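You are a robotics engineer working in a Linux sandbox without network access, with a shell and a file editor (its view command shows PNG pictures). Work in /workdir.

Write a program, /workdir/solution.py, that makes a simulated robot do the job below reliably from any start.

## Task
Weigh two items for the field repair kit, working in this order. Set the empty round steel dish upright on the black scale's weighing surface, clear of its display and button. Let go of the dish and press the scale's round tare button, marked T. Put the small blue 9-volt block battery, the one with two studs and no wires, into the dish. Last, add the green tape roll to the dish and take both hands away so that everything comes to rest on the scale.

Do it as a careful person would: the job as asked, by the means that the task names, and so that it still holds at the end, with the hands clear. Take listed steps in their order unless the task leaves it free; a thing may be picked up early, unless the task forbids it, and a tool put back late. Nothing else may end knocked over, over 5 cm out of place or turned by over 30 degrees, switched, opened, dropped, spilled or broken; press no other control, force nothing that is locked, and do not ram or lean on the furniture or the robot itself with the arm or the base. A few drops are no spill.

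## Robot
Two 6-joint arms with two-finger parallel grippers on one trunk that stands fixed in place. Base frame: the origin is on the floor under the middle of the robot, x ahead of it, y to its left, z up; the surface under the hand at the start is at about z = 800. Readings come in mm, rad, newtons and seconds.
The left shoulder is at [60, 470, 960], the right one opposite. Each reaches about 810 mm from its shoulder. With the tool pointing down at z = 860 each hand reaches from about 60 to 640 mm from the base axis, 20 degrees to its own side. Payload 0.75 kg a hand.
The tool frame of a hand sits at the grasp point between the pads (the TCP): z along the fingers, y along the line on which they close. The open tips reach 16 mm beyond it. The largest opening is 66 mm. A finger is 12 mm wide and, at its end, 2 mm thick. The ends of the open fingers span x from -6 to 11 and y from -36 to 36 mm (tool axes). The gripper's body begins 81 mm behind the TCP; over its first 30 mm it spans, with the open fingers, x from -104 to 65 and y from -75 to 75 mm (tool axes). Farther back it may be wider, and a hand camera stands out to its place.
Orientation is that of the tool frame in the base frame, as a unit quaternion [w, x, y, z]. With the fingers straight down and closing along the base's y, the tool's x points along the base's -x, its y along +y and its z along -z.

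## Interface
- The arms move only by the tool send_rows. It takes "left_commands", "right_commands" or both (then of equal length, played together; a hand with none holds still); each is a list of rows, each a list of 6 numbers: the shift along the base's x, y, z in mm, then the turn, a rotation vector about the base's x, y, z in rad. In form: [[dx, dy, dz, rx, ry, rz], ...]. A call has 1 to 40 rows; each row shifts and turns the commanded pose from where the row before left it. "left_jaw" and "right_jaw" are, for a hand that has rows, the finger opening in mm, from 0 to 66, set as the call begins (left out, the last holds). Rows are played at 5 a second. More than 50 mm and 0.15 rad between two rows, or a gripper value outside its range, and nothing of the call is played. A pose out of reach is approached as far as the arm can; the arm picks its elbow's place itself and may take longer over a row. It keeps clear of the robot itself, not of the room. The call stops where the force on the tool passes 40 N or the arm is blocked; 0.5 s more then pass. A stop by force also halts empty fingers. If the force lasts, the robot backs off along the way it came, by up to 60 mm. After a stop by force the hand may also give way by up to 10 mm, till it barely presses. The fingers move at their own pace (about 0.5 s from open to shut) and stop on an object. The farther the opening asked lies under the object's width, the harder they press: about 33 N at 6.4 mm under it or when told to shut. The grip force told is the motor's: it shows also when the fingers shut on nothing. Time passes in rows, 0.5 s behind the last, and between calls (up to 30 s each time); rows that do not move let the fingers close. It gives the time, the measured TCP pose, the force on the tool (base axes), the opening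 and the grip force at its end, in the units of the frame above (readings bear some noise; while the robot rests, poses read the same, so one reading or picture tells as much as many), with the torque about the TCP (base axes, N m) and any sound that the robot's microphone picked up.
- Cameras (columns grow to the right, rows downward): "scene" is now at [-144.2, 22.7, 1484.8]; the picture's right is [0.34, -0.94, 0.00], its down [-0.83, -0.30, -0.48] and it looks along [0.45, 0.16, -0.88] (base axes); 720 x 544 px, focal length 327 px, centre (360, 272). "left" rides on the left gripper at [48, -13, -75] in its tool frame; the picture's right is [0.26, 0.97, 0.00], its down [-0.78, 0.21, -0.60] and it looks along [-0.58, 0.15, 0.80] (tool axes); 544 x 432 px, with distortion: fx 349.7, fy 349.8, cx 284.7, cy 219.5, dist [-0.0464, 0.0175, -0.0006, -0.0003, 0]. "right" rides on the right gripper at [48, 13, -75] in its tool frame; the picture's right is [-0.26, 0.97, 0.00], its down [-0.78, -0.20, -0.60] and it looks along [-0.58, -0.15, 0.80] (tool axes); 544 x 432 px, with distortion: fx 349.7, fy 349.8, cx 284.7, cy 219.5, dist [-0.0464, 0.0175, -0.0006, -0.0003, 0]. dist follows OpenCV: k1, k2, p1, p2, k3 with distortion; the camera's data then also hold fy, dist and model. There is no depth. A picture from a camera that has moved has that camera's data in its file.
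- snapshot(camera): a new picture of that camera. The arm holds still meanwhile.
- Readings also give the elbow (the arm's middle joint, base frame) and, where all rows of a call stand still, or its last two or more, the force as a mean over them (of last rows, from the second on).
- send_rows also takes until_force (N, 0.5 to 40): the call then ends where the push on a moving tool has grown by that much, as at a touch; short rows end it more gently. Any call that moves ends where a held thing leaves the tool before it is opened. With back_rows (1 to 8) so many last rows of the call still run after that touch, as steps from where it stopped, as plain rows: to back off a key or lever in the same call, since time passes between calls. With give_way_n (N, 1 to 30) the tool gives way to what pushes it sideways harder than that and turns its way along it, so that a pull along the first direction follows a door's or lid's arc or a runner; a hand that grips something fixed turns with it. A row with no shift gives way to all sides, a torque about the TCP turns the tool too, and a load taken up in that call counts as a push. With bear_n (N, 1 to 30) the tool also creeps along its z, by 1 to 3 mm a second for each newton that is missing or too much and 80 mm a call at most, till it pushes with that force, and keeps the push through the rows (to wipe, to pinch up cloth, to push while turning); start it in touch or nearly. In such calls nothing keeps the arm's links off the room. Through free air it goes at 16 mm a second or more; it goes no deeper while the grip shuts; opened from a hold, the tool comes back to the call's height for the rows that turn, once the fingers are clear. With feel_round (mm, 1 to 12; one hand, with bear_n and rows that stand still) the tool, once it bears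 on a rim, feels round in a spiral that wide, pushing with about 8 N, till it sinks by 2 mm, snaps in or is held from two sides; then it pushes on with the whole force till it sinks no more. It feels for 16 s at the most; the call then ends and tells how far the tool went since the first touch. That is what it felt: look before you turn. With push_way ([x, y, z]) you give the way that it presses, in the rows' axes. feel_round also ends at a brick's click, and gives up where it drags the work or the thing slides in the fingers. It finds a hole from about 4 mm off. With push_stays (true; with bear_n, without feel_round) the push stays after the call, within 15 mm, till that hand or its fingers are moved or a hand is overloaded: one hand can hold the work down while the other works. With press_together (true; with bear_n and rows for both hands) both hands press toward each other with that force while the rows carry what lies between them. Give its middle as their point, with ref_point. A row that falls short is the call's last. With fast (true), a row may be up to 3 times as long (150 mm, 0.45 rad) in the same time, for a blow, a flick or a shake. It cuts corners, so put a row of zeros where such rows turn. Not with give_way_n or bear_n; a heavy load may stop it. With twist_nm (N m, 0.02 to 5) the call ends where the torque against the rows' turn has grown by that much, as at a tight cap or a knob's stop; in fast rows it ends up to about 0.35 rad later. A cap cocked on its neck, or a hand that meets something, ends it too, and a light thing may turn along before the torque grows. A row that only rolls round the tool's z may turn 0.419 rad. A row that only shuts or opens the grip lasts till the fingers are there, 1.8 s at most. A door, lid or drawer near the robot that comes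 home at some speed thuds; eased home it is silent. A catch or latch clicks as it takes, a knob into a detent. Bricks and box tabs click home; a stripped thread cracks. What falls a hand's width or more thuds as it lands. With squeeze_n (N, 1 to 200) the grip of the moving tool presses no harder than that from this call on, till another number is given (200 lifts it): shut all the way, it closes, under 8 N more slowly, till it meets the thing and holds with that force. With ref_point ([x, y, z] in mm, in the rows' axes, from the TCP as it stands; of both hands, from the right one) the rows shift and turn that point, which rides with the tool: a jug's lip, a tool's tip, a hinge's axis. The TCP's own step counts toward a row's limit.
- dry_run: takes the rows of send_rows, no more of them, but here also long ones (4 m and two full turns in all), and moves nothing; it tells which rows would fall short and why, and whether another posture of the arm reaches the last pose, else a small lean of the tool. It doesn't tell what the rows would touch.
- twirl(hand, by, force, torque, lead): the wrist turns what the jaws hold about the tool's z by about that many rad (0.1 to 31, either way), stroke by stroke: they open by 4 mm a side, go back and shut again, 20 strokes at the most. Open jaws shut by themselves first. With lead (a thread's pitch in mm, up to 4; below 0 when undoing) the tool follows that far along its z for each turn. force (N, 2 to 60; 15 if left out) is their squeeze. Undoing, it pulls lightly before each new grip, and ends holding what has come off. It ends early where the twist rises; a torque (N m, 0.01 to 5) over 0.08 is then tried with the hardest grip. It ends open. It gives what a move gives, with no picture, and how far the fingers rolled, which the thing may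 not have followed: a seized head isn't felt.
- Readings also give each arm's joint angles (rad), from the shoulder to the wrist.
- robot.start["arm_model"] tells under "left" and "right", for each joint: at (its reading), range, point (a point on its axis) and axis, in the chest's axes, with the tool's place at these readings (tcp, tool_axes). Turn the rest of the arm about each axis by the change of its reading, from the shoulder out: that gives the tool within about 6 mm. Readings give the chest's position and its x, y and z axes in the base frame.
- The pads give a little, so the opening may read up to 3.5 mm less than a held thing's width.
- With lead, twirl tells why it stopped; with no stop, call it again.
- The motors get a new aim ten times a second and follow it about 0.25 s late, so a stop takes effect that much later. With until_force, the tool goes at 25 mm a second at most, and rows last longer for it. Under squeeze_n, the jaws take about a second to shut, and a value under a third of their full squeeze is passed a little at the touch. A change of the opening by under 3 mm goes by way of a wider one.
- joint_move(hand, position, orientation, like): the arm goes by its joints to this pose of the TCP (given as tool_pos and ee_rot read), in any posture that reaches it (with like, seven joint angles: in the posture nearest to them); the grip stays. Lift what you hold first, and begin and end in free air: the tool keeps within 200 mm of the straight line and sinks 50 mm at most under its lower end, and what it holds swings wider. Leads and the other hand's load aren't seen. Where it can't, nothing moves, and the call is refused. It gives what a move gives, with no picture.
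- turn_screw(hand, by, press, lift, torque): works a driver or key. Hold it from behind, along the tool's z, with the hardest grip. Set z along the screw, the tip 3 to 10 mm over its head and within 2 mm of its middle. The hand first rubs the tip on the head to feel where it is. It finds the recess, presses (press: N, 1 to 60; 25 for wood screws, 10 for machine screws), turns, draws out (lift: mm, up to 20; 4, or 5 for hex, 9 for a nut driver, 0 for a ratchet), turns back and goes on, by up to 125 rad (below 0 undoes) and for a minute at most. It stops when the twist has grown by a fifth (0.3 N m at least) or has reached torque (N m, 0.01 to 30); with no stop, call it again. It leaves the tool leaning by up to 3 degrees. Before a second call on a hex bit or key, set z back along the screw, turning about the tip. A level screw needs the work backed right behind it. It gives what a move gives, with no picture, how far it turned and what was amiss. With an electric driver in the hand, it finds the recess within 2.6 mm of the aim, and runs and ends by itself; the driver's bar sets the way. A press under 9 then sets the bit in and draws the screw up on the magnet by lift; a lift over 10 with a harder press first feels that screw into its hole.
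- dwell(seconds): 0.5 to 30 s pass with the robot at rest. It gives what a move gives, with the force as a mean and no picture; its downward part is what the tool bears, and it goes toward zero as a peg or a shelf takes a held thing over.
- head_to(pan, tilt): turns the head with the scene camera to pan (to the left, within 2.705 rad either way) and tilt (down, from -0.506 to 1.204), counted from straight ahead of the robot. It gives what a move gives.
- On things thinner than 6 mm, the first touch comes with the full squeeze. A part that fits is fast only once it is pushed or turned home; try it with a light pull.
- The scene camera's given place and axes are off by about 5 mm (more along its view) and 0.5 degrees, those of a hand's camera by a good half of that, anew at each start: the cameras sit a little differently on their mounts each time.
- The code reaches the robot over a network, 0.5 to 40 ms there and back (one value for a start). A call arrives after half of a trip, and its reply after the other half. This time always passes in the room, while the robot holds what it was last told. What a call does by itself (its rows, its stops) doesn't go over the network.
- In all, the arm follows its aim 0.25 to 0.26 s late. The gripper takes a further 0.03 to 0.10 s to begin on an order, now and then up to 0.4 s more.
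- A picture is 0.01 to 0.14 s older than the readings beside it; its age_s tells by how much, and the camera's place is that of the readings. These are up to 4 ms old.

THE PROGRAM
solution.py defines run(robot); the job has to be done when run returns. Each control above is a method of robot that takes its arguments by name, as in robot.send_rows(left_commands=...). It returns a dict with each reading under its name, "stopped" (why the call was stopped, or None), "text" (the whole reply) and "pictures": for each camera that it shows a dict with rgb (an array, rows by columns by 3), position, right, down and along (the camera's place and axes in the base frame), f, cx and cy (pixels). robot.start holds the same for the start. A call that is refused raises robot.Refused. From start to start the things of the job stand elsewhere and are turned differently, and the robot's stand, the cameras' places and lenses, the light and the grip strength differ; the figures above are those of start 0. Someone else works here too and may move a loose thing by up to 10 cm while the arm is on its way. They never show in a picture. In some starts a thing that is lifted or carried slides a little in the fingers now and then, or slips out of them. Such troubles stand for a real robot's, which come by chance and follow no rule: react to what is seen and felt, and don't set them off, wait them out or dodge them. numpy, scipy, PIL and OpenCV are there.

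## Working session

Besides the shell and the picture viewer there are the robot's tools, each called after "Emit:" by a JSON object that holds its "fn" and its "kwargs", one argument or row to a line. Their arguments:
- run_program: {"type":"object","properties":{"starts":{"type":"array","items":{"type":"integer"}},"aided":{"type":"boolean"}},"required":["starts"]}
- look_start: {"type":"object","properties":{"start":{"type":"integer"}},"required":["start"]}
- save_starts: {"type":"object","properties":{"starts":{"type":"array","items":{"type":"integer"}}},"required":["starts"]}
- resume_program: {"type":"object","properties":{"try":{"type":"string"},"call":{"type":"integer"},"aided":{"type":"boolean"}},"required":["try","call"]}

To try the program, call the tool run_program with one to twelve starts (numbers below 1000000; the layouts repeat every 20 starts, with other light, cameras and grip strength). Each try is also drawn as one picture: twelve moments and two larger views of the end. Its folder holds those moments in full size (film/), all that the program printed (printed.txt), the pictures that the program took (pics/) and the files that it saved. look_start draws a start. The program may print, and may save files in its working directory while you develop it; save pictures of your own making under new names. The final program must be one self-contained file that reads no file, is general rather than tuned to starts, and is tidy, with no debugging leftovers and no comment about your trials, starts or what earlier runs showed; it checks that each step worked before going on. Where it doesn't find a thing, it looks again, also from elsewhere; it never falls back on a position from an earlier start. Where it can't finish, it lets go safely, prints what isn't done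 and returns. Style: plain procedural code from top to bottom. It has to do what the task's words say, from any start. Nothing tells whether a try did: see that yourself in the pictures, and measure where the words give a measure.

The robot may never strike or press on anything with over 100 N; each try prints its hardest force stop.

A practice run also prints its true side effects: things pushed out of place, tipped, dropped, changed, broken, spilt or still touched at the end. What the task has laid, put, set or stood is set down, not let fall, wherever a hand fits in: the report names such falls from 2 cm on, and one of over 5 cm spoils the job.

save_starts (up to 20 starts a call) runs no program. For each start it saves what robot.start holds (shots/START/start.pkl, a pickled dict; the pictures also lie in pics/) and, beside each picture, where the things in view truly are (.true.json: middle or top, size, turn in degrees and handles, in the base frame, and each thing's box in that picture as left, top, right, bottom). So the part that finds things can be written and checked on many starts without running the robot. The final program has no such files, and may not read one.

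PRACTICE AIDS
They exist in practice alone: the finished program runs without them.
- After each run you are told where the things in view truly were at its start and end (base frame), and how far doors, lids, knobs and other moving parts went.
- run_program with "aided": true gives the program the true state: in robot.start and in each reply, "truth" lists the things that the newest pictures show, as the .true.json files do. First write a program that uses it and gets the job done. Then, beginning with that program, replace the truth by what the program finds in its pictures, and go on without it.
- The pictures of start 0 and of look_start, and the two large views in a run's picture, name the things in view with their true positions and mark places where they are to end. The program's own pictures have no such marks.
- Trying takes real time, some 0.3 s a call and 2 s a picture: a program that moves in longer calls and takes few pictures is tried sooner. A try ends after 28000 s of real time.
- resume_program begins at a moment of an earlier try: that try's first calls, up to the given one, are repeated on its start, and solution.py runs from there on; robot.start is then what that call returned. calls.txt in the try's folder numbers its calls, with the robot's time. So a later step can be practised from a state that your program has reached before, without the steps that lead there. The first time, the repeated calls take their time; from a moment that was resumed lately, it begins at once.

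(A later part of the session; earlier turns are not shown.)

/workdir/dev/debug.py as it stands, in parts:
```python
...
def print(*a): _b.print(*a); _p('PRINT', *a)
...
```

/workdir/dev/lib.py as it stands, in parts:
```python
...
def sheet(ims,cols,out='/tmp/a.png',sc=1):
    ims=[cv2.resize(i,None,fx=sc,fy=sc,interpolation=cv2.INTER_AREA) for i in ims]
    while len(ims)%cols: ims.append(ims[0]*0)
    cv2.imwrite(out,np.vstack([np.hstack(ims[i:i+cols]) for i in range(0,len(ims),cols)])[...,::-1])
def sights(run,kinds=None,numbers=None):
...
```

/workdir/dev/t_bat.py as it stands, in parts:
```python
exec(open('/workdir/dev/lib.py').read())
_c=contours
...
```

```bash
cd /workdir; cat dev/lib.py dev/brief.py dev/short.sh dev/mont.py dev/t_let.py; ls runs/009_start5 | head -80; ls runs/009_start5/pics | head -60
```

```text
import glob,pickle,json,sys
exec(''.join(open(f).read() for f in sorted(glob.glob('/workdir/dev/p[0-9]_*.py'))))
np.set_printoptions(suppress=True,precision=1,linewidth=200)
NAMES={'scale':'parts scale','dish':'parts dish','battery':'block battery','tape':'insulating tape'}
def true_things(T):
    if isinstance(T,list): T={t['name']:t for t in T}
    out={}
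    for k,n in NAMES.items():
        if n not in T:
            if k=='scale' and 'parts scale pan' in T: out[k]=new_thing(k,(np.array(T['parts scale pan']['top'])-PAN,np.eye(3)))
            continue
        t=T[n]; p=np.array(t['centre'],float); p[2]=t['foot_top_z'][0]+HALF[k][2]
        out[k]=new_thing(k,(p,turn(UP*np.radians(t['yaw']+(90 if k=='scale' else 0)))))
    return out
def rot(q): return Rotation.from_quat([q[1],q[2],q[3],q[0]]).as_matrix()
def load(f):
    out=[]
    for k,a,r in pickle.load(open(f,'rb')):
        if k=='start': T={t['name']:t for t in r['truth']}
        if k!='snap': last=r
        else: out.append((a,{**last,**r}))
    return true_things(T),out
def draw(im,view,thing,col=(255,0,0),s=1):
    for u in project(view,trace(view,thing).points):
        if abs(u).max()<2000: cv2.circle(im,tuple(np.round((u+.5)*s-.5).astype(int).tolist()),1,col,-1)
def sheet(ims,cols,out='/tmp/a.png',sc=1):
    ims=[cv2.resize(i,None,fx=sc,fy=sc,interpolation=cv2.INTER_AREA) for i in ims]
    while len(ims)%cols: ims.append(ims[0]*0)
    cv2.imwrite(out,np.vstack([np.hstack(ims[i:i+cols]) for i in range(0,len(ims),cols)])[...,::-1])
def sights(run,kinds=None,numbers=None):
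    log=pickle.load(open(f'{run}/log.pkl','rb'))
    files=sorted((f for f in glob.glob(f'{run}/pics/*.png') if '/000_' not in f),key=lambda f:int(f.split('/')[-1].split('_')[0]))
    pic=dict(zip([c for c,n,a,r in log if n=='snapshot'],files))
    for c,name,a,r in log:
        if name!='sight' or (kinds and a['guesses'][0]['kind'] not in kinds) or (numbers and a['n'] not in numbers): continue
        rgb=cv2.imread(pic[c])[...,::-1].copy(); v=make_view({**json.load(open(pic[c][:-3]+'json')),'rgb':rgb})
        v.pose=a['pose']; v.free=np.unpackbits(a['free'])[:v.free.size].reshape(v.free.shape)
        G=[SimpleNamespace(**g) for g in a['guesses']]
        yield SimpleNamespace(n=a['n'],rgb=rgb,view=v,guesses=G,args=a,seen=new_thing(G[0].kind,r['pose'],r['half']),truth=r['truth'],run=run)
def crop(S,th,size=400,img=None,gamma=.7):
    u=project(S.view,body(th)); m=u.mean(0); h=min(max(np.ptp(u,axis=0).max()*.7,40),270); c=size/2
    s=c/h; M=np.array([[s,0,c-s*m[0]],[0,s,c-s*m[1]]]); o=cv2.warpAffine(S.rgb if img is None else img,M,(size,size),flags=cv2.INTER_CUBIC)
    o=(255*(o/255.)**gamma).astype(np.uint8)
    for q in project(S.view,trace(S.view,th).points): cv2.circle(o,tuple(np.round((q-m)*s+c).astype(int).tolist()),1,(255,0,0),-1)
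    cv2.putText(o,f"{S.run.split('/')[-1][:3]}:{S.n}",(3,14),0,.5,(255,255,0))
    return o
import sys,glob,re,pickle,numpy as np
for d in sorted(sum([glob.glob(f'/workdir/runs/{a}*') for a in sys.argv[1:]],[])):
    out=[]; low={}; F=0
    for l in open(d+'/debug.txt'):
        if l.startswith('WAY'): w=l.split(); out.append(f"{w[1][:2]}{w[2][0].upper()}{'>' if w[3][0]=='r' else ''}")
        elif l.startswith('GLYPHS'): out.append(l.split()[1])
        elif l.startswith('PRESS'): out.append('T')
        elif l.startswith('PRINT Try') or l.startswith('PRINT While') or l.startswith('PRINT Not'): out.append('['+l[6:].replace('Trying again, as ','').strip()[:70]+']')
        elif l.startswith('SEE'):
            k=l.split()[4]; q=float(re.search(r' q([\d.]+)',l)[1])
            if q<low.get(k,(9,))[0]: low[k]=(q,l.split()[1])
        elif l.startswith('  #'):
            F=max(F,np.linalg.norm(eval(re.search(r'F(\[[^]]*\])',l)[1])))
            if l.rstrip().endswith("']"): out.append('{'+l[l.rindex("['"):].strip()[2:60]+'}')
    print(d.split('/')[-1],' '.join(out),'|',' '.join(f'{k[:2]}{q:.2f}@{n}' for k,(q,n) in low.items()),f'F{F:.0f}')
#!/bin/sh
grep -v '^  #\|^PARK\|^LOOK\|^CARRY\|^VIEW_\|^PICK\|^BRING\|^SURVEY\|^NEXT_\|^CHOOSE\|^SET_D\|^LET_\|^CHECK\|^PRESS' $1/debug.txt | sed 's/ half\[13.1  8.6 22.5\]//; s/ half\[110.  85.   9.\]//; s/ half\[75. 75. 21.\]//; s/ half\[30.9 30.9  9.5\]//; s/ p\[[^]]*\]//; s/ mount.*//; s/array//g; s/ true \[[^]]*\]//; s/ tilt 0//; s/  */ /g; s/\[ /[/g; s/ \]/]/g' | tr '\n' '~' | sed 's/~ arm shift/ ->/g' | tr '~' '\n' | cut -c1-190
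import sys,glob
from PIL import Image, ImageDraw
def mont(files,out,cols=4,sc=0.75):
    ims=[Image.open(f).convert('RGB') for f in files]
    w,h=int(544*sc),int(432*sc)
    im=Image.new('RGB',(w*cols,h*((len(ims)+cols-1)//cols)))
    for k,(i,f) in enumerate(zip(ims,files)):
        i=i.resize((w,h),Image.LANCZOS); ImageDraw.Draw(i).text((3,3),f.split('/')[-1],fill=(255,255,0))
        im.paste(i,((k%cols)*w,(k//cols)*h))
    im.save(out)
if __name__=='__main__':
    mont(sys.argv[4:],sys.argv[1],int(sys.argv[2]),float(sys.argv[3]))
import sys,glob,re
for d in sorted(sum([glob.glob(f'/workdir/runs/{a}*') for a in sys.argv[1:]],[])):
    o=''
    L=open(d+'/debug.txt').read().split('\n')
    for i,l in enumerate(L):
        if l.startswith('WAY'): k=l.split()[1][:2]
        if l.startswith('LET_GO'):
            o+=f' | {k}'
            for m in L[i+1:i+14]:
                if not m.startswith('  #'): continue
                dz=float(re.search(r'got\[([^]]*)\]',m)[1].split()[2]); F=eval(re.search(r'F(\[[^]]*\])',m)[1])[2]
                if 'bear' in m: o+=f' {-dz:.0f}/{F:.0f}N'
                else: o+=f' o{-dz:.0f}'; break
    print(d[-7:],o)
calls.txt
debug.txt
film
film.png
log.pkl
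pics
printed.txt
see001_scale.jpg
see002_dish.jpg
see003_dish.jpg
see004_dish.jpg
see005_dish.jpg
see006_scale.jpg
see007_dish.jpg
see008_dish.jpg
see009_dish.jpg
see010_dish.jpg
see011_scale.jpg
see012_dish.jpg
see013_scale.jpg
see014_scale.jpg
see015_dish.jpg
see016_scale.jpg
see017_scale.jpg
see018_dish.jpg
see019_scale.jpg
see020_battery.jpg
see021_battery.jpg
see022_scale.jpg
see023_dish.jpg
see024_battery.jpg
see025_battery.jpg
see026_dish.jpg
see027_scale.jpg
see028_dish.jpg
see029_battery.jpg
see030_scale.jpg
see031_dish.jpg
see032_battery.jpg
see033_scale.jpg
see034_tape.jpg
see035_tape.jpg
see036_scale.jpg
see037_dish.jpg
see038_battery.jpg
see039_scale.jpg
see040_dish.jpg
see041_battery.jpg
see042_scale.jpg
see043_dish.jpg
see044_battery.jpg
see045_scale.jpg
see046_dish.jpg
see047_battery.jpg
see048_scale.jpg
see049_dish.jpg
see050_battery.jpg
see051_scale.jpg
see052_dish.jpg
see053_battery.jpg
see054_scale.jpg
see055_dish.jpg
see056_battery.jpg
solution.py
000_left.json
000_left.png
000_right.json
000_right.png
000_scene.json
000_scene.png
002_left.json
002_left.png
005_right.json
005_right.png
007_scene.json
007_scene.png
010_right.json
010_right.png
012_right.json
012_right.png
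018_right.json
018_right.png
023_right.json
023_right.png
040_right.json
040_right.png
056_scene.json
056_scene.png
059_right.json
059_right.png
061_right.json
061_right.png
067_right.json
067_right.png
079_right.json
079_right.png
094_scene.json
094_scene.png
097_right.json
097_right.png
100_right.json
100_right.png
106_scene.json
106_scene.png
109_right.json
109_right.png
112_right.json
112_right.png
124_scene.json
124_scene.png
126_right.json
126_right.png
130_left.json
130_left.png
132_left.json
132_left.png
137_left.json
137_left.png
162_scene.json
162_scene.png
164_right.json
164_right.png
166_right.json
166_right.png
```

```bash
cd /workdir; grep -n "" runs/009_start5/debug.txt | cut -c1-230 | sed -n 60,190p
```

```text
60:  #43 t62.1 r n1 d[ 0.1  2.5 18.2] got[ 1.1  1.9 18.5] p[334.0, -101.3, 911.0] F[2.6, 1.5, -6.4] w40.1 g0.0   
61:NEXT_STEP
62:SURVEY
63:  #44 t65.4 r n14 d[ -31.  -460.8  114.7] got[ -31.6 -452.5  128.5] p[302.4, -553.8, 1039.5] F[-0.8, -0.5, -6.0] w40.1 g0.1   
64:  #45 t67.0 r n4 d[0. 0. 0.] got[-0.3 -1.   1.7] p[302.1, -554.8, 1041.2] F[-2.3, 1.1, -6.5] w66.0 g0.0 {'right_jaw': 66.0}  
65:   scene sc[ 373 -143  808]s0.65 di[ 386 -132  838]e[-7  5 -1]s0.75 ba[352 348 822]e[-2  5 -2]s0.66 ta[429 257 809]e[-6  4  0]s0.78
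66:VIEW_SCALE right
67:  #48 t75.4 r n12 d[-50.2 408.8   7.7] got[-53.3 405.    7.5] p[248.9, -149.8, 1049.0] F[-5.6, -10.7, -6.6] w66.0 g0.2   
68:LOOK right scale
69:SEE 6 #49 right scale p[ 373.5 -149.4  807.9] d[ 0.7 -6.3 -0.6] r[-1.  -0.4 -0.1] half[110.  85.   9.] s0.78 q0.99 v0.78 true [380.0, -150.0, 809.0] tilt 0 err[-6.5  0.6 -1.1]
70:   arm shift [-2.   4.   5.7] twist [-1.9  1.8  2.4] mount [ 44.4  14.7 -75.4] 0.97
71:SEE 7 #49 right dish p[ 387.1 -130.5  838.5] d[0.7 1.3 0. ] r[ 0. -0. -0.] half[75. 75. 21.] s0.92 q0.95 v1.00 true [393.0, -137.0, 839.0] tilt 0 err[-5.9  6.5 -0.5]
72:GLYPHS 3
73:STEP dish t 75.4
74:BRING dish
75:CHOOSE_WAY dish
76:WAY dish right final_spots c0.1 lean18 [ 391. -143.  838.]
77:PICK dish .
78:  #50 t78.0 r n4 d[101.9 -48.2 -38.7] got[104.1 -48.2 -37.6] p[353.0, -198.0, 1011.4] F[-11.4, -6.8, -5.0] w66.0 g0.1   
79:LOOK right dish
80:SEE 8 #51 right dish p[ 388.3 -131.7  847.1] d[ 1.3 -1.2  8.6] r[-0.2  1.9  0. ] half[75. 75. 21.] s0.90 q0.97 v0.94 true [393.0, -137.0, 839.0] tilt 0 err[-4.7  5.3  8.1]
81:   arm shift [-8.9  4.7 -4.4] twist [-2.8  0.2  2.4] mount [ 44.4  14.7 -75.4] 0.97
82:  #52 t79.7 r n4 d[ 80.7   2.8 -80.9] got[ 79.2   4.  -81.6] p[432.2, -194.0, 929.8] F[-13.3, -6.5, -0.4] w66.0 g0.1   
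83:  #53 t81.3 r n4 d[0. 0. 0.] got[ 1.8  0.5 -0.4] p[434.0, -193.5, 929.4] F[-13.2, -6.6, -0.8] w39.9 g0.0 {'right_jaw': 40.0}  
84:  #54 t82.0 r n1 d[ -0.3  -1.7 -33.9] got[  2.3  -0.6 -30.5] p[436.3, -194.1, 898.9] F[1.7, 1.1, 5.3] w39.9 g0.1   
85:  #55 t82.8 r n1 d[-2.6 -1.1 -3.4] got[-2.8 -1.3 -6.1] p[433.5, -195.4, 892.8] F[4.2, 2.0, 4.4] w39.9 g0.0   
86:LOOK right dish
87:SEE 9 #56 right dish p[ 387.3 -130.6  838.5] d[ 0.2 -0.1 -0. ] r[0. 0. 0.] half[75. 75. 21.] s0.62 q0.79 v0.31 true [393.0, -137.0, 839.0] tilt 0 err[-5.7  6.4 -0.5]
88:   arm shift [-9.1  4.8 -4.4] twist [-2.8  0.2  2.4] mount [ 44.4  14.7 -75.4] 0.97
89:  #57 t84.2 r n3 d[  0.4   0.1 -29.2] got[ -0.9  -0.6 -26.7] p[432.6, -196.0, 866.1] F[2.5, 1.5, 5.9] w39.9 g0.0   
90:  #58 t84.9 r n1 d[ 1.3  0.7 -8.5] got[ 0.5  0.6 -8.7] p[433.1, -195.4, 857.4] F[1.3, 0.0, 5.9] w39.9 g0.0   
91:  #59 t86.5 r n4 d[0. 0. 0.] got[-0.9  0.6 -0.4] p[432.2, -194.8, 857.0] F[2.2, 0.9, 7.3] w2.3 g33.0 {'right_jaw': 0.0}  
92:  #60 t87.6 r n3 d[ 1.7 -0.5 20.6] got[-0.6 -3.6  7.5] p[431.6, -198.4, 864.5] F[-7.5, -2.8, -5.8] w2.3 g32.8   
93:  #61 t88.6 r n2 d[ 2.3  3.1 13.1] got[0.8 0.  2.5] p[432.4, -198.4, 867.0] F[2.5, 0.6, -11.9] w2.3 g32.8   
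94:  #62 t89.5 r n2 d[ 1.5  3.1 10.6] got[ 2.6  2.6 10. ] p[435.0, -195.8, 877.0] F[1.7, 0.4, -10.7] w2.3 g33.9   
95:CARRY right .
96:  #63 t90.3 r n1 d[0. 0. 6.] got[-0.2  0.3  6. ] p[434.8, -195.5, 883.0] F[0.8, 1.7, -11.5] w2.3 g33.5   
97:  #64 t91.1 r n1 d[  1.1 -11.8   0. ] got[ 3.4 -8.6  3.1] p[438.2, -204.1, 886.1] F[17.8, 9.2, -6.3] w2.3 g33.2   
98:  #65 t92.0 r n1 d[-2.3 -3.2 -3.1] got[-2.8 -4.4 -1.9] p[435.4, -208.5, 884.2] F[16.1, 7.9, -6.2] w2.3 g32.4   
99:CHECK_HOLD right
100:SEE 10 #66 right dish p[ 394.1 -141.1  866.3] d[3.9 3.  0. ] r[ 0. -0. -0.] half[75. 75. 21.] s0.33 q0.74 v0.14 true [400.0, -148.0, 865.0] tilt 1 err[-5.9  6.9  1.3]
101:SET_DOWN right .
102:  #67 t93.1 r n1 d[-3.5 -1.8  0. ] got[-1.4 -1.2 -0.2] p[434.0, -209.7, 884.0] F[12.5, 5.9, -8.6] w2.3 g32.9   
103:  #68 t94.2 r n3 d[ -2.1  -0.6 -17. ] got[-1.4 -1.  -8.4] p[432.6, -210.7, 875.6] F[10.0, 3.9, -2.3] w2.3 g33.6   
104:  #69 t95.2 r n2 d[-0.7  0.4 -8.6] got[-1.2 -0.1 -1.8] p[431.4, -210.8, 873.8] F[-2.6, -1.6, -1.8] w2.3 g33.2   
105:  #70 t95.9 r n1 d[ 0.5  0.5 -6.8] got[-1.5 -0.2 -6.2] p[429.9, -211.0, 867.6] F[-14.8, -6.6, -2.8] w2.3 g33.3   
106:LET_GO right 846.6586487947151
107:  #71 t98.1 r n8 d[0. 0. 0.] got[  3.4   1.1 -10.3] p[433.3, -209.9, 857.3] F[2.0, -0.3, 4.4] w2.3 g32.8 {'bear_n': 3, 'push_way': [0, 0, -1]}  
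108:  #72 t100.2 r n8 d[0. 0. 0.] got[ 0.2  0.  -0.4] p[433.5, -209.9, 856.9] F[-1.2, -2.1, 4.6] w2.3 g33.2 {'bear_n': 3, 'push_way': [0, 0, -1]}  
109:  #73 t101.8 r n4 d[0. 0. 0.] got[-0.3  0.5 -0.8] p[433.2, -209.4, 856.1] F[2.1, 1.4, 4.5] w40.4 g0.0 {'right_jaw': 40.0}  
110:  #74 t102.7 r n2 d[ 0.   0.  63.3] got[-4.7 -1.1 48.2] p[428.5, -210.5, 904.3] F[0.4, -0.5, -7.1] w40.4 g0.1   
111:  #75 t103.5 r n1 d[ 4.7  1.1 15.1] got[ 6.1  2.2 15.3] p[434.6, -208.3, 919.6] F[0.6, 0.6, -7.8] w40.4 g0.1   
112:NEXT_STEP
113:SURVEY
114:  #76 t106.2 r n11 d[-125.5 -356.5  114.8] got[-122.  -352.7  125.4] p[312.6, -561.0, 1045.0] F[1.3, 0.5, -6.9] w40.4 g0.0   
115:  #77 t107.8 r n4 d[0. 0. 0.] got[-0.3 -1.8  1. ] p[312.3, -562.8, 1046.0] F[1.3, 0.1, -6.6] w66.1 g0.1 {'right_jaw': 66.0}  
116:   scene sc[ 373 -144  808]s0.64 di[ 390 -144  838]e[-7  6 -1]s0.73 ba[351 348 822]e[-3  5 -2]s0.67 ta[429 257 809]e[-6  4  0]s0.78
117:VIEW_SCALE right
118:  #80 t115.4 r n12 d[-54.3 414.3  11.6] got[-52.8 411.5  14.3] p[259.5, -151.4, 1060.6] F[-7.1, -9.7, -6.8] w66.1 g0.1   
119:LOOK right scale
120:SEE 11 #81 right scale p[ 372.4 -138.4  800.2] d[-0.2  5.8 -8.3] r[ 0.7 -0.8  0.9] half[110.  85.   9.] s0.79 q1.00 v0.66 true [380.0, -150.0, 809.0] tilt 0 err[-7.6 11.6 -8.8]
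121:   arm shift [-5.4  3.9  5.6] twist [-2.5  1.2  1.6] mount [ 44.4  14.7 -75.4] 0.97
122:SEE 12 #81 right dish p[ 390.  -143.9  838.5] d[ 0.1 -0.4  0. ] r[ 0. -0. -0.] half[75. 75. 21.] s0.83 q0.63 v1.00 true [397.0, -150.0, 839.0] tilt 0 err[-7.   6.1 -0.5]
123:GLYPHS 4
124:STEP tare t 115.4
125:PRESS_TARE
126:  #82 t118.2 r n6 d[  33.9  -48.9 -138.1] got[  32.7  -46.3 -133.2] p[292.2, -197.7, 927.4] F[-0.6, 1.0, 5.3] w66.1 g0.0   
127:  #83 t119.2 r n2 d[  1.2  -2.6 -49.9] got[  0.5  -4.8 -48.8] p[292.7, -202.5, 878.6] F[0.4, 1.3, 5.6] w66.1 g0.1   
128:LOOK right scale
129:SEE 13 #84 right scale p[ 375.5 -143.7  808.5] d[2.8 0.5 0. ] r[ 0.  0. -0.] half[110.  85.   9.] s0.60 q0.43 v0.41 true [380.0, -150.0, 809.0] tilt 0 err[-4.5  6.3 -0.5]
130:PRINT Trying again, as the scale is not where it was.
131:NEXT_STEP
132:SURVEY
133:  #85 t120.2 r n1 d[ 0.   0.  30.8] got[-2.  -2.2 13.7] p[290.7, -204.7, 892.3] F[0.5, 0.4, -7.9] w66.1 g0.0   
134:  #86 t120.9 r n1 d[ 2.   2.2 17.1] got[ 2.1  3.4 18.7] p[292.8, -201.3, 911.0] F[0.9, 0.8, -7.9] w66.1 g0.1   
135:  #87 t123.7 r n11 d[  12.6 -362.6  113.4] got[  11.3 -357.3  122.9] p[304.1, -558.6, 1033.9] F[-7.2, 4.2, -6.0] w66.1 g0.1   
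136:   scene sc[ 373 -144  808]s0.65 di[ 390 -144  838]e[-7  6 -1]s0.73 ba[352 349 822]e[-2  6 -2]s0.66 ta[429 257 809]e[-6  4  0]s0.78
137:VIEW_SCALE right
138:  #90 t131.9 r n12 d[-49.8 412.7  13.4] got[-46.8 409.7  12. ] p[257.4, -150.7, 1046.5] F[-6.2, -10.7, -6.3] w66.1 g0.1   
139:LOOK right scale
140:SEE 14 #91 right scale p[ 373.4 -144.3  809.5] d[ 0.7 -0.2  1. ] r[ 0.3 -0.6 -0.5] half[110.  85.   9.] s0.78 q1.00 v0.68 true [380.0, -150.0, 809.0] tilt 0 err[-6.6  5.7  0.5]
141:   arm shift [-3.8  4.5  5.8] twist [-2.2  1.8  2. ] mount [ 44.4  14.7 -75.4] 0.97
142:SEE 15 #91 right dish p[ 390.4 -143.5  838.5] d[0.4 0.1 0. ] r[-0. -0. -0.] half[75. 75. 21.] s0.82 q0.80 v1.00 true [397.0, -150.0, 839.0] tilt 0 err[-6.6  6.5 -0.5]
143:GLYPHS 3
144:STEP tare t 131.9
145:PRESS_TARE
146:  #92 t134.4 r n5 d[  34.3  -50.2 -124.2] got[  34.9  -47.2 -118.6] p[292.3, -197.9, 927.9] F[1.0, 1.8, 5.8] w66.1 g0.0   
147:  #93 t135.4 r n2 d[ -0.6  -3.  -50.6] got[ -2.3  -3.5 -51.4] p[290.0, -201.4, 876.5] F[1.3, 1.2, 5.0] w66.1 g0.1   
148:LOOK right scale
149:SEE 16 #94 right scale p[ 376.2 -143.6  808.5] d[3.5 0.5 0. ] r[ 0.  0. -0.] half[110.  85.   9.] s0.64 q0.54 v0.43 true [380.0, -150.0, 809.0] tilt 0 err[-3.8  6.4 -0.5]
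150:   arm shift [-7.3  4.   5.8] twist [-2.2  1.8  2. ] mount [ 44.4  14.7 -75.4] 0.97
151:  #95 t137.3 r n4 d[0. 0. 0.] got[ 0.3 -0.8 -2.3] p[290.3, -202.2, 874.2] F[-0.1, 0.7, 3.5] w0.0 g24.9 {'right_jaw': 0.0}  
152:  #96 t138.8 r n5 d[  5.    1.8 -31.9] got[  5.3   1.7 -29.7] p[295.6, -200.5, 844.5] F[1.1, 2.2, 6.2] w0.0 g25.1   
153:  #97 t139.6 r n1 d[-0.3  0.1 -2.2] got[ 0.5  0.4 -2.6] p[296.1, -200.1, 841.9] F[-0.2, 0.1, 6.0] w0.0 g25.2   
154:  #98 t141.3 r n10 d[  0.   0. -25.] got[-0.1 -0.8 -6.1] p[296.0, -200.9, 835.8] F[-2.2, -1.4, -1.3] w0.0 g25.7 {'until_force': 8} stopped in row 6 (right hand): the force on the tool changed by as much as was asked; the comma
155:NEXT_STEP
156:SURVEY
157:  #99 t142.4 r n3 d[ 0.   0.  73.4] got[-4.6 -2.3 65.2] p[291.4, -203.2, 901.0] F[0.5, 0.3, -8.3] w0.0 g25.5   
158:  #100 t143.2 r n1 d[4.6 2.3 8.2] got[5.9 2.  8. ] p[297.3, -201.2, 909.0] F[0.2, 1.4, -9.0] w0.0 g25.1   
159:  #101 t145.9 r n11 d[  10.  -362.8  115.2] got[  10.9 -357.5  125.3] p[308.2, -558.7, 1034.3] F[-7.2, 2.9, -6.6] w0.0 g25.4   
160:  #102 t147.7 r n4 d[0. 0. 0.] got[ 0.3 -1.2  0.6] p[308.5, -559.9, 1034.9] F[-8.0, 3.2, -4.7] w66.0 g0.1 {'right_jaw': 66.0}  
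161:   scene sc[ 373 -144  808]s0.65 di[ 390 -144  838]e[-7  6 -1]s0.73 ba[352 349 822]e[-2  6 -2]s0.66 ta[429 257 809]e[-6  4  0]s0.78
162:VIEW_SCALE right
163:  #105 t155.4 r n12 d[-52.4 411.9  12.6] got[-49.5 408.5  12.8] p[259.1, -151.4, 1047.9] F[-6.6, -10.6, -6.3] w66.0 g0.0   
164:LOOK right scale
165:SEE 17 #106 right scale p[ 369.  -144.1  808.4] d[-3.5 -0.1 -0.1] r[0.  0.2 0.1] half[110.  85.   9.] s0.78 q1.00 v0.66 true [380.0, -150.0, 809.0] tilt 0 err[-11.    5.9  -0.6]
166:   arm shift [-4.5  4.5  5.5] twist [-2.3  1.7  1.9] mount [ 44.4  14.7 -75.4] 0.97
167:SEE 18 #106 right dish p[ 390.3 -143.8  838.5] d[ 0.3 -0.2  0. ] r[-0. -0. -0.] half[75. 75. 21.] s0.84 q0.74 v1.00 true [397.0, -150.0, 839.0] tilt 0 err[-6.7  6.2 -0.5]
168:GLYPHS 2
169:STEP battery t 155.4
170:BRING battery
171:CHOOSE_WAY battery
172:WAY battery left relay_spots c1.1 lean0 [273.  -3. 823.]
173:VIEW_SCALE left
174:  #107 t159.6 r n12 d[  45.4 -413.1  -23.4] got[  39.  -407.8  -24.6] p[298.1, -559.2, 1023.3] F[-8.5, 3.3, -3.9] w66.0 g0.0   
175:  #108 t163.8 l n18 d[ -67.4 -642.6    0.9] got[ -67.7 -639.5   -5.6] p[229.7, -78.4, 1028.1] F[-9.1, 27.8, -10.6] w66.0 g0.2   
176:LOOK left scale
177:SEE 19 #109 left scale p[ 388.1 -154.3  811.1] d[ 15.5 -10.3   2.6] r[-0.5 -1.1  2.2] half[110.  85.   9.] s0.71 q1.00 v0.69 true [380.0, -150.0, 809.0] tilt 0 err[ 8.1 -4.3  2.1]
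178:   arm shift [-8.2 14.5  1.1] twist [-0.9  0.8 -2.2] mount [ 46.1 -11.3 -73.7] 1.00
179:PICK battery .
180:  #110 t167.9 l n13 d[102.4 420.7 -76.7] got[103.8 417.4 -75.5] p[333.5, 339.0, 952.6] F[13.7, -7.5, 0.9] w66.0 g0.0   
181:LOOK left battery
182:SEE 20 #111 left battery p[348.6 357.5 822.5] d[-3.4  8.7 -0. ] r[-0. -0. -4.] half[13.1  8.6 22.5] s0.61 q0.90 v1.00 true [354.0, 343.0, 824.0] tilt 0 err[-5.4 14.5 -1.5]
183:   arm shift [-8.2 14.5  1.1] twist [-0.9  0.8 -2.2] mount [ 46.1 -11.3 -73.7] 1.00
184:  #112 t170.1 l n3 d[ 24.    3.5 -42.1] got[ 24.1   4.5 -32.5] p[357.6, 343.5, 920.1] F[1.9, -1.9, 7.1] w66.0 g0.0   
185:  #113 t171.6 l n4 d[0. 0. 0.] got[ 0.   0.7 -1.2] p[357.6, 344.2, 918.9] F[-0.2, -1.2, 5.7] w57.9 g0.0 {'left_jaw': 58.2}  
186:  #114 t172.6 l n2 d[ -0.1  -1.7 -43.4] got[  0.6  -2.  -43.2] p[358.2, 342.2, 875.7] F[1.9, -0.3, 7.5] w57.9 g0.1   
187:LOOK left battery
188:SEE 21 #115 left battery p[346.6 355.6 822.5] d[-2.  -1.9 -0. ] r[-0.  -0.  -3.8] half[13.1  8.6 22.5] s0.63 q0.85 v1.00 true [354.0, 343.0, 824.0] tilt 0 err[-7.4 12.6 -1.5]
189:   arm shift [-8.2 14.5  1.1] twist [-0.9  0.8 -2.2] mount [ 46.1 -11.3 -73.7] 1.00
190:  #116 t173.9 l n2 d[-2.8 -1.7 -5.2] got[-3.1 -2.  -6.1] p[355.1, 340.2, 869.6] F[2.0, -1.8, 7.2] w57.9 g0.1   
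```

```bash
cd /workdir; grep -n "" runs/009_start5/debug.txt | cut -c1-200 | sed -n 190,275p
```

```text
190:  #116 t173.9 l n2 d[-2.8 -1.7 -5.2] got[-3.1 -2.  -6.1] p[355.1, 340.2, 869.6] F[2.0, -1.8, 7.2] w57.9 g0.1   
191:  #117 t175.0 l n3 d[  0.3   0.3 -27.4] got[  0.8   0.1 -26.6] p[355.9, 340.3, 843.0] F[1.6, -0.4, 7.9] w57.9 g0.1   
192:  #118 t175.8 l n1 d[-0.5  0.2 -6.8] got[ 0.4 -0.6 -6.8] p[356.3, 339.7, 836.2] F[2.7, -0.6, 7.6] w57.9 g0.0   
193:  #119 t177.3 l n4 d[0. 0. 0.] got[-0.3  0.  -0.5] p[356.0, 339.7, 835.7] F[3.7, 1.2, 10.2] w25.4 g32.9 {'left_jaw': 0.0}  
194:  #120 t178.5 l n3 d[-0.6  0.8 20.5] got[-8.3  3.8  6.5] p[347.7, 343.5, 842.2] F[0.4, 0.8, -12.1] w25.4 g33.5   
195:  #121 t179.7 l n3 d[ 7.7 -3.  14. ] got[ 8.5 -3.2 13.8] p[356.2, 340.3, 856.0] F[3.0, 0.7, -9.5] w25.4 g33.3   
196:CARRY left .
197:  #122 t182.7 l n12 d[ -37.  -180.     0.8] got[ -34.6 -176.4   10.9] p[321.6, 163.9, 866.9] F[-8.7, 11.3, -0.3] w25.4 g32.9   
198:  #123 t183.4 l n1 d[ -2.4  -3.6 -10.1] got[ -1.9  -4.1 -10.2] p[319.7, 159.8, 856.7] F[-9.9, 11.1, -0.1] w25.4 g32.9   
199:  #124 t186.5 l n12 d[ -37.6 -179.5    0.1] got[ -36.  -181.    -2.8] p[283.7, -21.2, 853.9] F[-8.5, 19.4, -0.5] w25.4 g33.5   
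200:CHECK_HOLD left
201:SET_DOWN left .
202:  #125 t187.4 l n2 d[-1.6  1.5 -8.2] got[-0.7 -1.5 -5.4] p[283.0, -22.7, 848.5] F[1.6, -5.4, 4.7] w25.4 g33.4   
203:  #126 t188.2 l n1 d[-0.9  3.  -2.8] got[-1.2  5.  -7.8] p[281.8, -17.7, 840.7] F[3.6, -8.3, 2.3] w25.4 g32.3   
204:  #127 t188.9 l n1 d[ 0.3 -2.   5. ] got[ 0.   0.3 -0.2] p[281.8, -17.4, 840.5] F[-5.8, 14.6, -2.1] w25.4 g32.6   
205:  #128 t189.7 l n1 d[ 0.3 -2.3  5.2] got[ 0.5 -0.9  2.6] p[282.3, -18.3, 843.1] F[-5.5, 11.3, -4.3] w25.4 g33.2   
206:LET_GO left 830.7564038741931
207:  #129 t191.9 l n8 d[0. 0. 0.] got[ 1.5 -6.1 -5.8] p[283.8, -24.4, 837.3] F[2.0, -7.5, 9.7] w25.4 g33.2 {'bear_n': 3, 'push_way': [0, 0, -1]}  
208:  #130 t194.0 l n8 d[0. 0. 0.] got[ 0.1 -0.1  0. ] p[283.9, -24.5, 837.3] F[0.0, -1.6, 8.6] w25.4 g32.9 {'bear_n': 3, 'push_way': [0, 0, -1]}  
209:  #131 t196.0 l n4 d[0. 0. 0.] got[ 0.2  0.2 -0.1] p[284.1, -24.3, 837.2] F[3.8, -6.5, 1.0] w40.5 g0.0 {'left_jaw': 40.2}  
210:  #132 t197.1 l n3 d[ 0.   0.  76.7] got[-2.5  5.6 45.9] p[281.6, -18.7, 883.1] F[0.0, 0.8, -8.3] w40.5 g0.2   
211:  #133 t197.9 l n1 d[ 2.5 -5.6 30.8] got[ 2.5 -7.5 31.5] p[284.1, -26.2, 914.6] F[-0.5, 1.1, -8.9] w40.5 g0.1   
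212:NEXT_STEP
213:SURVEY
214:  #134 t201.9 l n17 d[ 24.1 571.7 114.3] got[ 22.8 562.4 138.6] p[306.9, 536.2, 1053.2] F[-9.7, -4.8, -8.8] w40.5 g0.1   
215:  #135 t203.5 l n4 d[0. 0. 0.] got[0.1 0.3 0.4] p[307.0, 536.5, 1053.6] F[-7.0, -4.2, -6.3] w66.1 g0.1 {'left_jaw': 66.0}  
216:   scene sc[ 373 -144  808]s0.65 di[ 390 -144  838]e[-7  6 -1]s0.73 ba[282 -12 822]e[-3  5 -2]s0.58 ta[429 257 809]e[-6  4  0]s0.78
217:VIEW_SCALE right
218:  #138 t211.4 r n12 d[-47.2 413.1  23.9] got[-47.6 410.8  22.6] p[253.0, -150.7, 1046.7] F[-6.4, -10.3, -6.2] w66.0 g0.0   
219:LOOK right scale
220:SEE 22 #139 right scale p[ 372.  -144.4  807.7] d[-0.6 -0.2 -0.8] r[-0.2  0.4  0. ] half[110.  85.   9.] s0.79 q1.00 v0.66 true [380.0, -150.0, 809.0] tilt 0 err[-8.   5.6 -1.3]
221:   arm shift [-5.8  4.1  5.4] twist [-2.6  1.3  1.9] mount [ 44.4  14.7 -75.4] 0.97
222:SEE 23 #139 right dish p[ 390.1 -143.7  838.5] d[ 0.  -0.1  0. ] r[ 0. -0.  0.] half[75. 75. 21.] s0.83 q0.56 v1.00 true [397.0, -150.0, 839.0] tilt 0 err[-6.9  6.3 -0.5]
223:GLYPHS 2
224:STEP battery t 211.4
225:BRING battery
226:CHOOSE_WAY battery
227:WAY battery right final_spots c0.7 lean0 [ 357. -163.  854.]
228:PICK battery .
229:  #140 t214.2 r n5 d[  6.2 137.4 -99.6] got[   7.6  134.7 -104. ] p[260.6, -16.0, 942.7] F[-5.9, -16.1, -2.0] w66.0 g0.1   
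230:LOOK right battery
231:SEE 24 #141 right battery p[278.9 -10.5 822.5] d[-3.6  1.7 -0. ] r[-0.  -0.   0.4] half[13.1  8.6 22.5] s0.61 q0.83 v1.00 true [285.0, -17.0, 824.0] tilt 0 err[-6.1  6.5 -1.5]
232:   arm shift [-5.8  4.1  5.4] twist [-2.6  1.3  1.9] mount [ 44.4  14.7 -75.4] 0.97
233:  #142 t216.2 r n2 d[ 26.4   2.8 -36.5] got[ 25.4   4.8 -33. ] p[286.0, -11.2, 909.7] F[-8.2, -15.3, -1.2] w66.0 g0.0   
234:  #143 t217.8 r n4 d[0. 0. 0.] got[ 1.2  1.2 -0.2] p[287.2, -10.0, 909.5] F[-4.7, -7.1, 1.5] w49.2 g0.1 {'right_jaw': 49.2}  
235:  #144 t218.7 r n2 d[ -0.2  -3.2 -38.3] got[  1.7  -0.6 -34.6] p[288.9, -10.6, 874.9] F[1.5, 2.3, 6.1] w49.2 g0.0   
236:  #145 t219.4 r n1 d[-1.9 -2.6 -3.7] got[-0.7 -3.7 -6.3] p[288.2, -14.3, 868.6] F[3.4, 4.9, 3.7] w49.2 g0.1   
237:LOOK right battery
238:SEE 25 #146 right battery p[279.5 -10.4 822.5] d[0.5 0.1 0. ] r[-0.   0.  -0.1] half[13.1  8.6 22.5] s0.69 q0.85 v1.00 true [285.0, -17.0, 824.0] tilt 0 err[-5.5  6.6 -1.5]
239:   arm shift [-5.8  4.1  5.4] twist [-2.6  1.3  1.9] mount [ 44.4  14.7 -75.4] 0.97
240:  #147 t220.4 r n1 d[-0.6  1.2 -2.4] got[-1.5  0.1 -1.5] p[286.7, -14.2, 867.1] F[-1.1, -2.8, 3.6] w49.2 g0.0   
241:  #148 t221.6 r n3 d[  0.9   1.1 -29.9] got[  0.4   1.4 -26.7] p[287.1, -12.8, 840.4] F[2.1, 1.6, 4.4] w49.2 g0.1   
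242:  #149 t222.3 r n1 d[ 0.5 -0.3 -9.2] got[-1.1 -0.5 -9.9] p[286.0, -13.3, 830.5] F[1.5, 1.2, 4.9] w49.2 g0.1   
243:  #150 t223.9 r n4 d[0. 0. 0.] got[ 0.1  0.  -1.3] p[286.1, -13.3, 829.2] F[3.0, 4.8, 6.9] w16.4 g32.7 {'right_jaw': 0.0}  
244:  #151 t225.1 r n3 d[ 1.5  0.2 22. ] got[-1.6 -4.3  4.3] p[284.5, -17.6, 833.5] F[-2.6, -4.6, -5.5] w16.4 g33.2   
245:  #152 t226.2 r n3 d[ 3.1  4.5 17.7] got[3.7 2.6 9.9] p[288.2, -15.0, 843.4] F[1.3, 3.2, -8.0] w16.4 g33.1   
246:  #153 t227.2 r n2 d[-0.6  1.9  7.8] got[0.8 1.5 8. ] p[289.0, -13.5, 851.4] F[2.1, 3.3, -8.8] w16.4 g33.1   
247:CARRY right .
248:  #154 t228.6 r n4 d[ 0.  0. 60.] got[ 0.   4.2 58.7] p[289.0, -9.3, 910.1] F[1.8, 1.6, -8.4] w16.4 g33.3   
249:  #155 t231.4 r n11 d[  74.8 -156.3    1.3] got[  75.4 -151.8   13.4] p[364.4, -161.1, 923.5] F[12.7, 12.1, -1.0] w16.4 g33.0   
250:  #156 t232.2 r n1 d[ -0.6  -4.5 -12.1] got[ -1.7  -5.3 -11.9] p[362.7, -166.4, 911.6] F[10.1, 10.1, -3.0] w16.4 g33.3   
251:CHECK_HOLD right
252:CHECK_DISH right
253:SEE 26 #157 right dish p[ 390.6 -143.3  838.5] d[0.5 0.4 0. ] r[ 0. -0. -0.] half[75. 75. 21.] s0.67 q0.73 v0.42 true [397.0, -150.0, 839.0] tilt 0 err[-6.4  6.7 -0.5]
254:SET_DOWN right .
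255:  #158 t234.2 r n6 d[  1.1   0.8 -41.4] got[  2.7   0.5 -25.7] p[365.4, -165.9, 885.9] F[1.5, 1.8, 4.7] w16.4 g32.8   
256:  #159 t235.2 r n2 d[ -1.6   0.3 -15.7] got[-0.1 -0.3 -9.5] p[365.3, -166.2, 876.4] F[-8.8, -10.0, 11.5] w16.4 g33.0   
257:  #160 t235.9 r n1 d[-1.5  0.6 -6.2] got[ 0.8  0.7 -0.3] p[366.1, -165.5, 876.1] F[-7.7, -10.6, 18.3] w16.4 g32.5   
258:  #161 t236.7 r n1 d[-2.3 -0.1 -5.9] got[ 0.2  0.3 -0.1] p[366.3, -165.2, 876.0] F[-1.9, -5.8, 27.0] w16.4 g33.3   
259:  #162 t237.4 r n1 d[-2.5 -0.4 -5.8] got[ 0.2  0.8 -0.3] p[366.5, -164.4, 875.7] F[-3.7, -8.8, 29.8] w16.4 g32.8   
260:LET_GO right 859.6131476416974
261:  #163 t239.6 r n8 d[0. 0. 0.] got[-5.8 -1.1  0.3] p[360.7, -165.5, 876.0] F[-4.4, -6.3, 6.3] w16.4 g33.1 {'bear_n': 3, 'push_way': [0, 0, -1]}  
262:  #164 t241.1 r n4 d[0. 0. 0.] got[-3.1  0.8 -5.3] p[357.6, -164.7, 870.7] F[-1.2, -2.4, 3.9] w31.5 g0.2 {'right_jaw': 31.2}  
263:  #165 t242.1 r n2 d[ 0.   0.  38.9] got[-4.1 -3.3 20.3] p[353.5, -168.0, 891.0] F[1.0, 0.9, -8.0] w31.5 g0.2   
264:  #166 t242.8 r n1 d[ 4.1  3.3 18.6] got[ 4.8  3.5 17.7] p[358.3, -164.5, 908.7] F[0.1, -0.3, -8.7] w31.5 g0.0   
265:NEXT_STEP
266:SURVEY
267:  #167 t245.8 r n12 d[ -52.5 -399.6  115.9] got[ -52.4 -398.3  129.8] p[305.9, -562.8, 1038.5] F[-2.9, 1.6, -6.9] w31.5 g0.1   
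268:  #168 t247.3 r n4 d[0. 0. 0.] got[ 0.5 -1.2  1.5] p[306.4, -564.0, 1040.0] F[-3.7, 2.2, -7.1] w66.0 g0.0 {'right_jaw': 66.0}  
269:   scene sc[ 373 -144  808]s0.65 di[ 390 -143  838]e[-7  6 -1]s0.74 ba[ 354 -164  853]e[-5  6 -3]s0.59 ta[429 257 809]e[-6  4  0]s0.78
270:VIEW_SCALE right
271:  #171 t256.3 r n12 d[-51.8 416.5   7.8] got[-49.8 416.5   8.4] p[256.7, -147.6, 1048.7] F[-5.8, -11.0, -6.4] w66.0 g0.1   
272:LOOK right scale
273:SEE 27 #172 right scale p[ 373.  -143.5  809.4] d[0.3 0.1 0.9] r[-0.3 -0.6 -0.1] half[110.  85.   9.] s0.81 q1.00 v0.68 true [380.0, -150.0, 809.0] tilt 0 err[-7.   6.5  0.4]
274:   arm shift [-3.6  2.4  5.7] twist [-2.   1.4  2. ] mount [ 44.4  14.7 -75.4] 0.97
275:SEE 28 #172 right dish p[ 390.5 -143.9  838.5] d[ 0.9 -0.4  0. ] r[-0. -0.  0.] half[75. 75. 21.] s0.81 q0.71 v1.00 true [397.0, -149.0, 839.0] tilt 0 err[-6.5  5.1 -0.5]
```

```bash
cd /workdir; cat > /tmp/inhand.py <<'E'
exec(open('/workdir/dev/lib.py').read())
import re
ims=[]
for run in sorted(glob.glob('/workdir/runs/00[789]_*')):
    L=open(run+'/debug.txt').read().split('\n')
    ns=[int(L[i+1].split()[1]) for i,l in enumerate(L) if (l.startswith('CHECK_DISH') or l.startswith('CHECK_HOLD')) and L[i+1].startswith('SEE')]
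    if not ns: continue
    try:
        for S in sights(run,None,ns):
            im=S.rgb.copy(); cv2.putText(im,f"{run[-10:]}:{S.n}",(3,24),0,.8,(255,255,0),2); ims.append(im)
    except Exception as e: print(run,e)
print(len(ims)); sheet(ims[-24:],6,sc=.5)
E
python3 /tmp/inhand.py
```

```text
22
```

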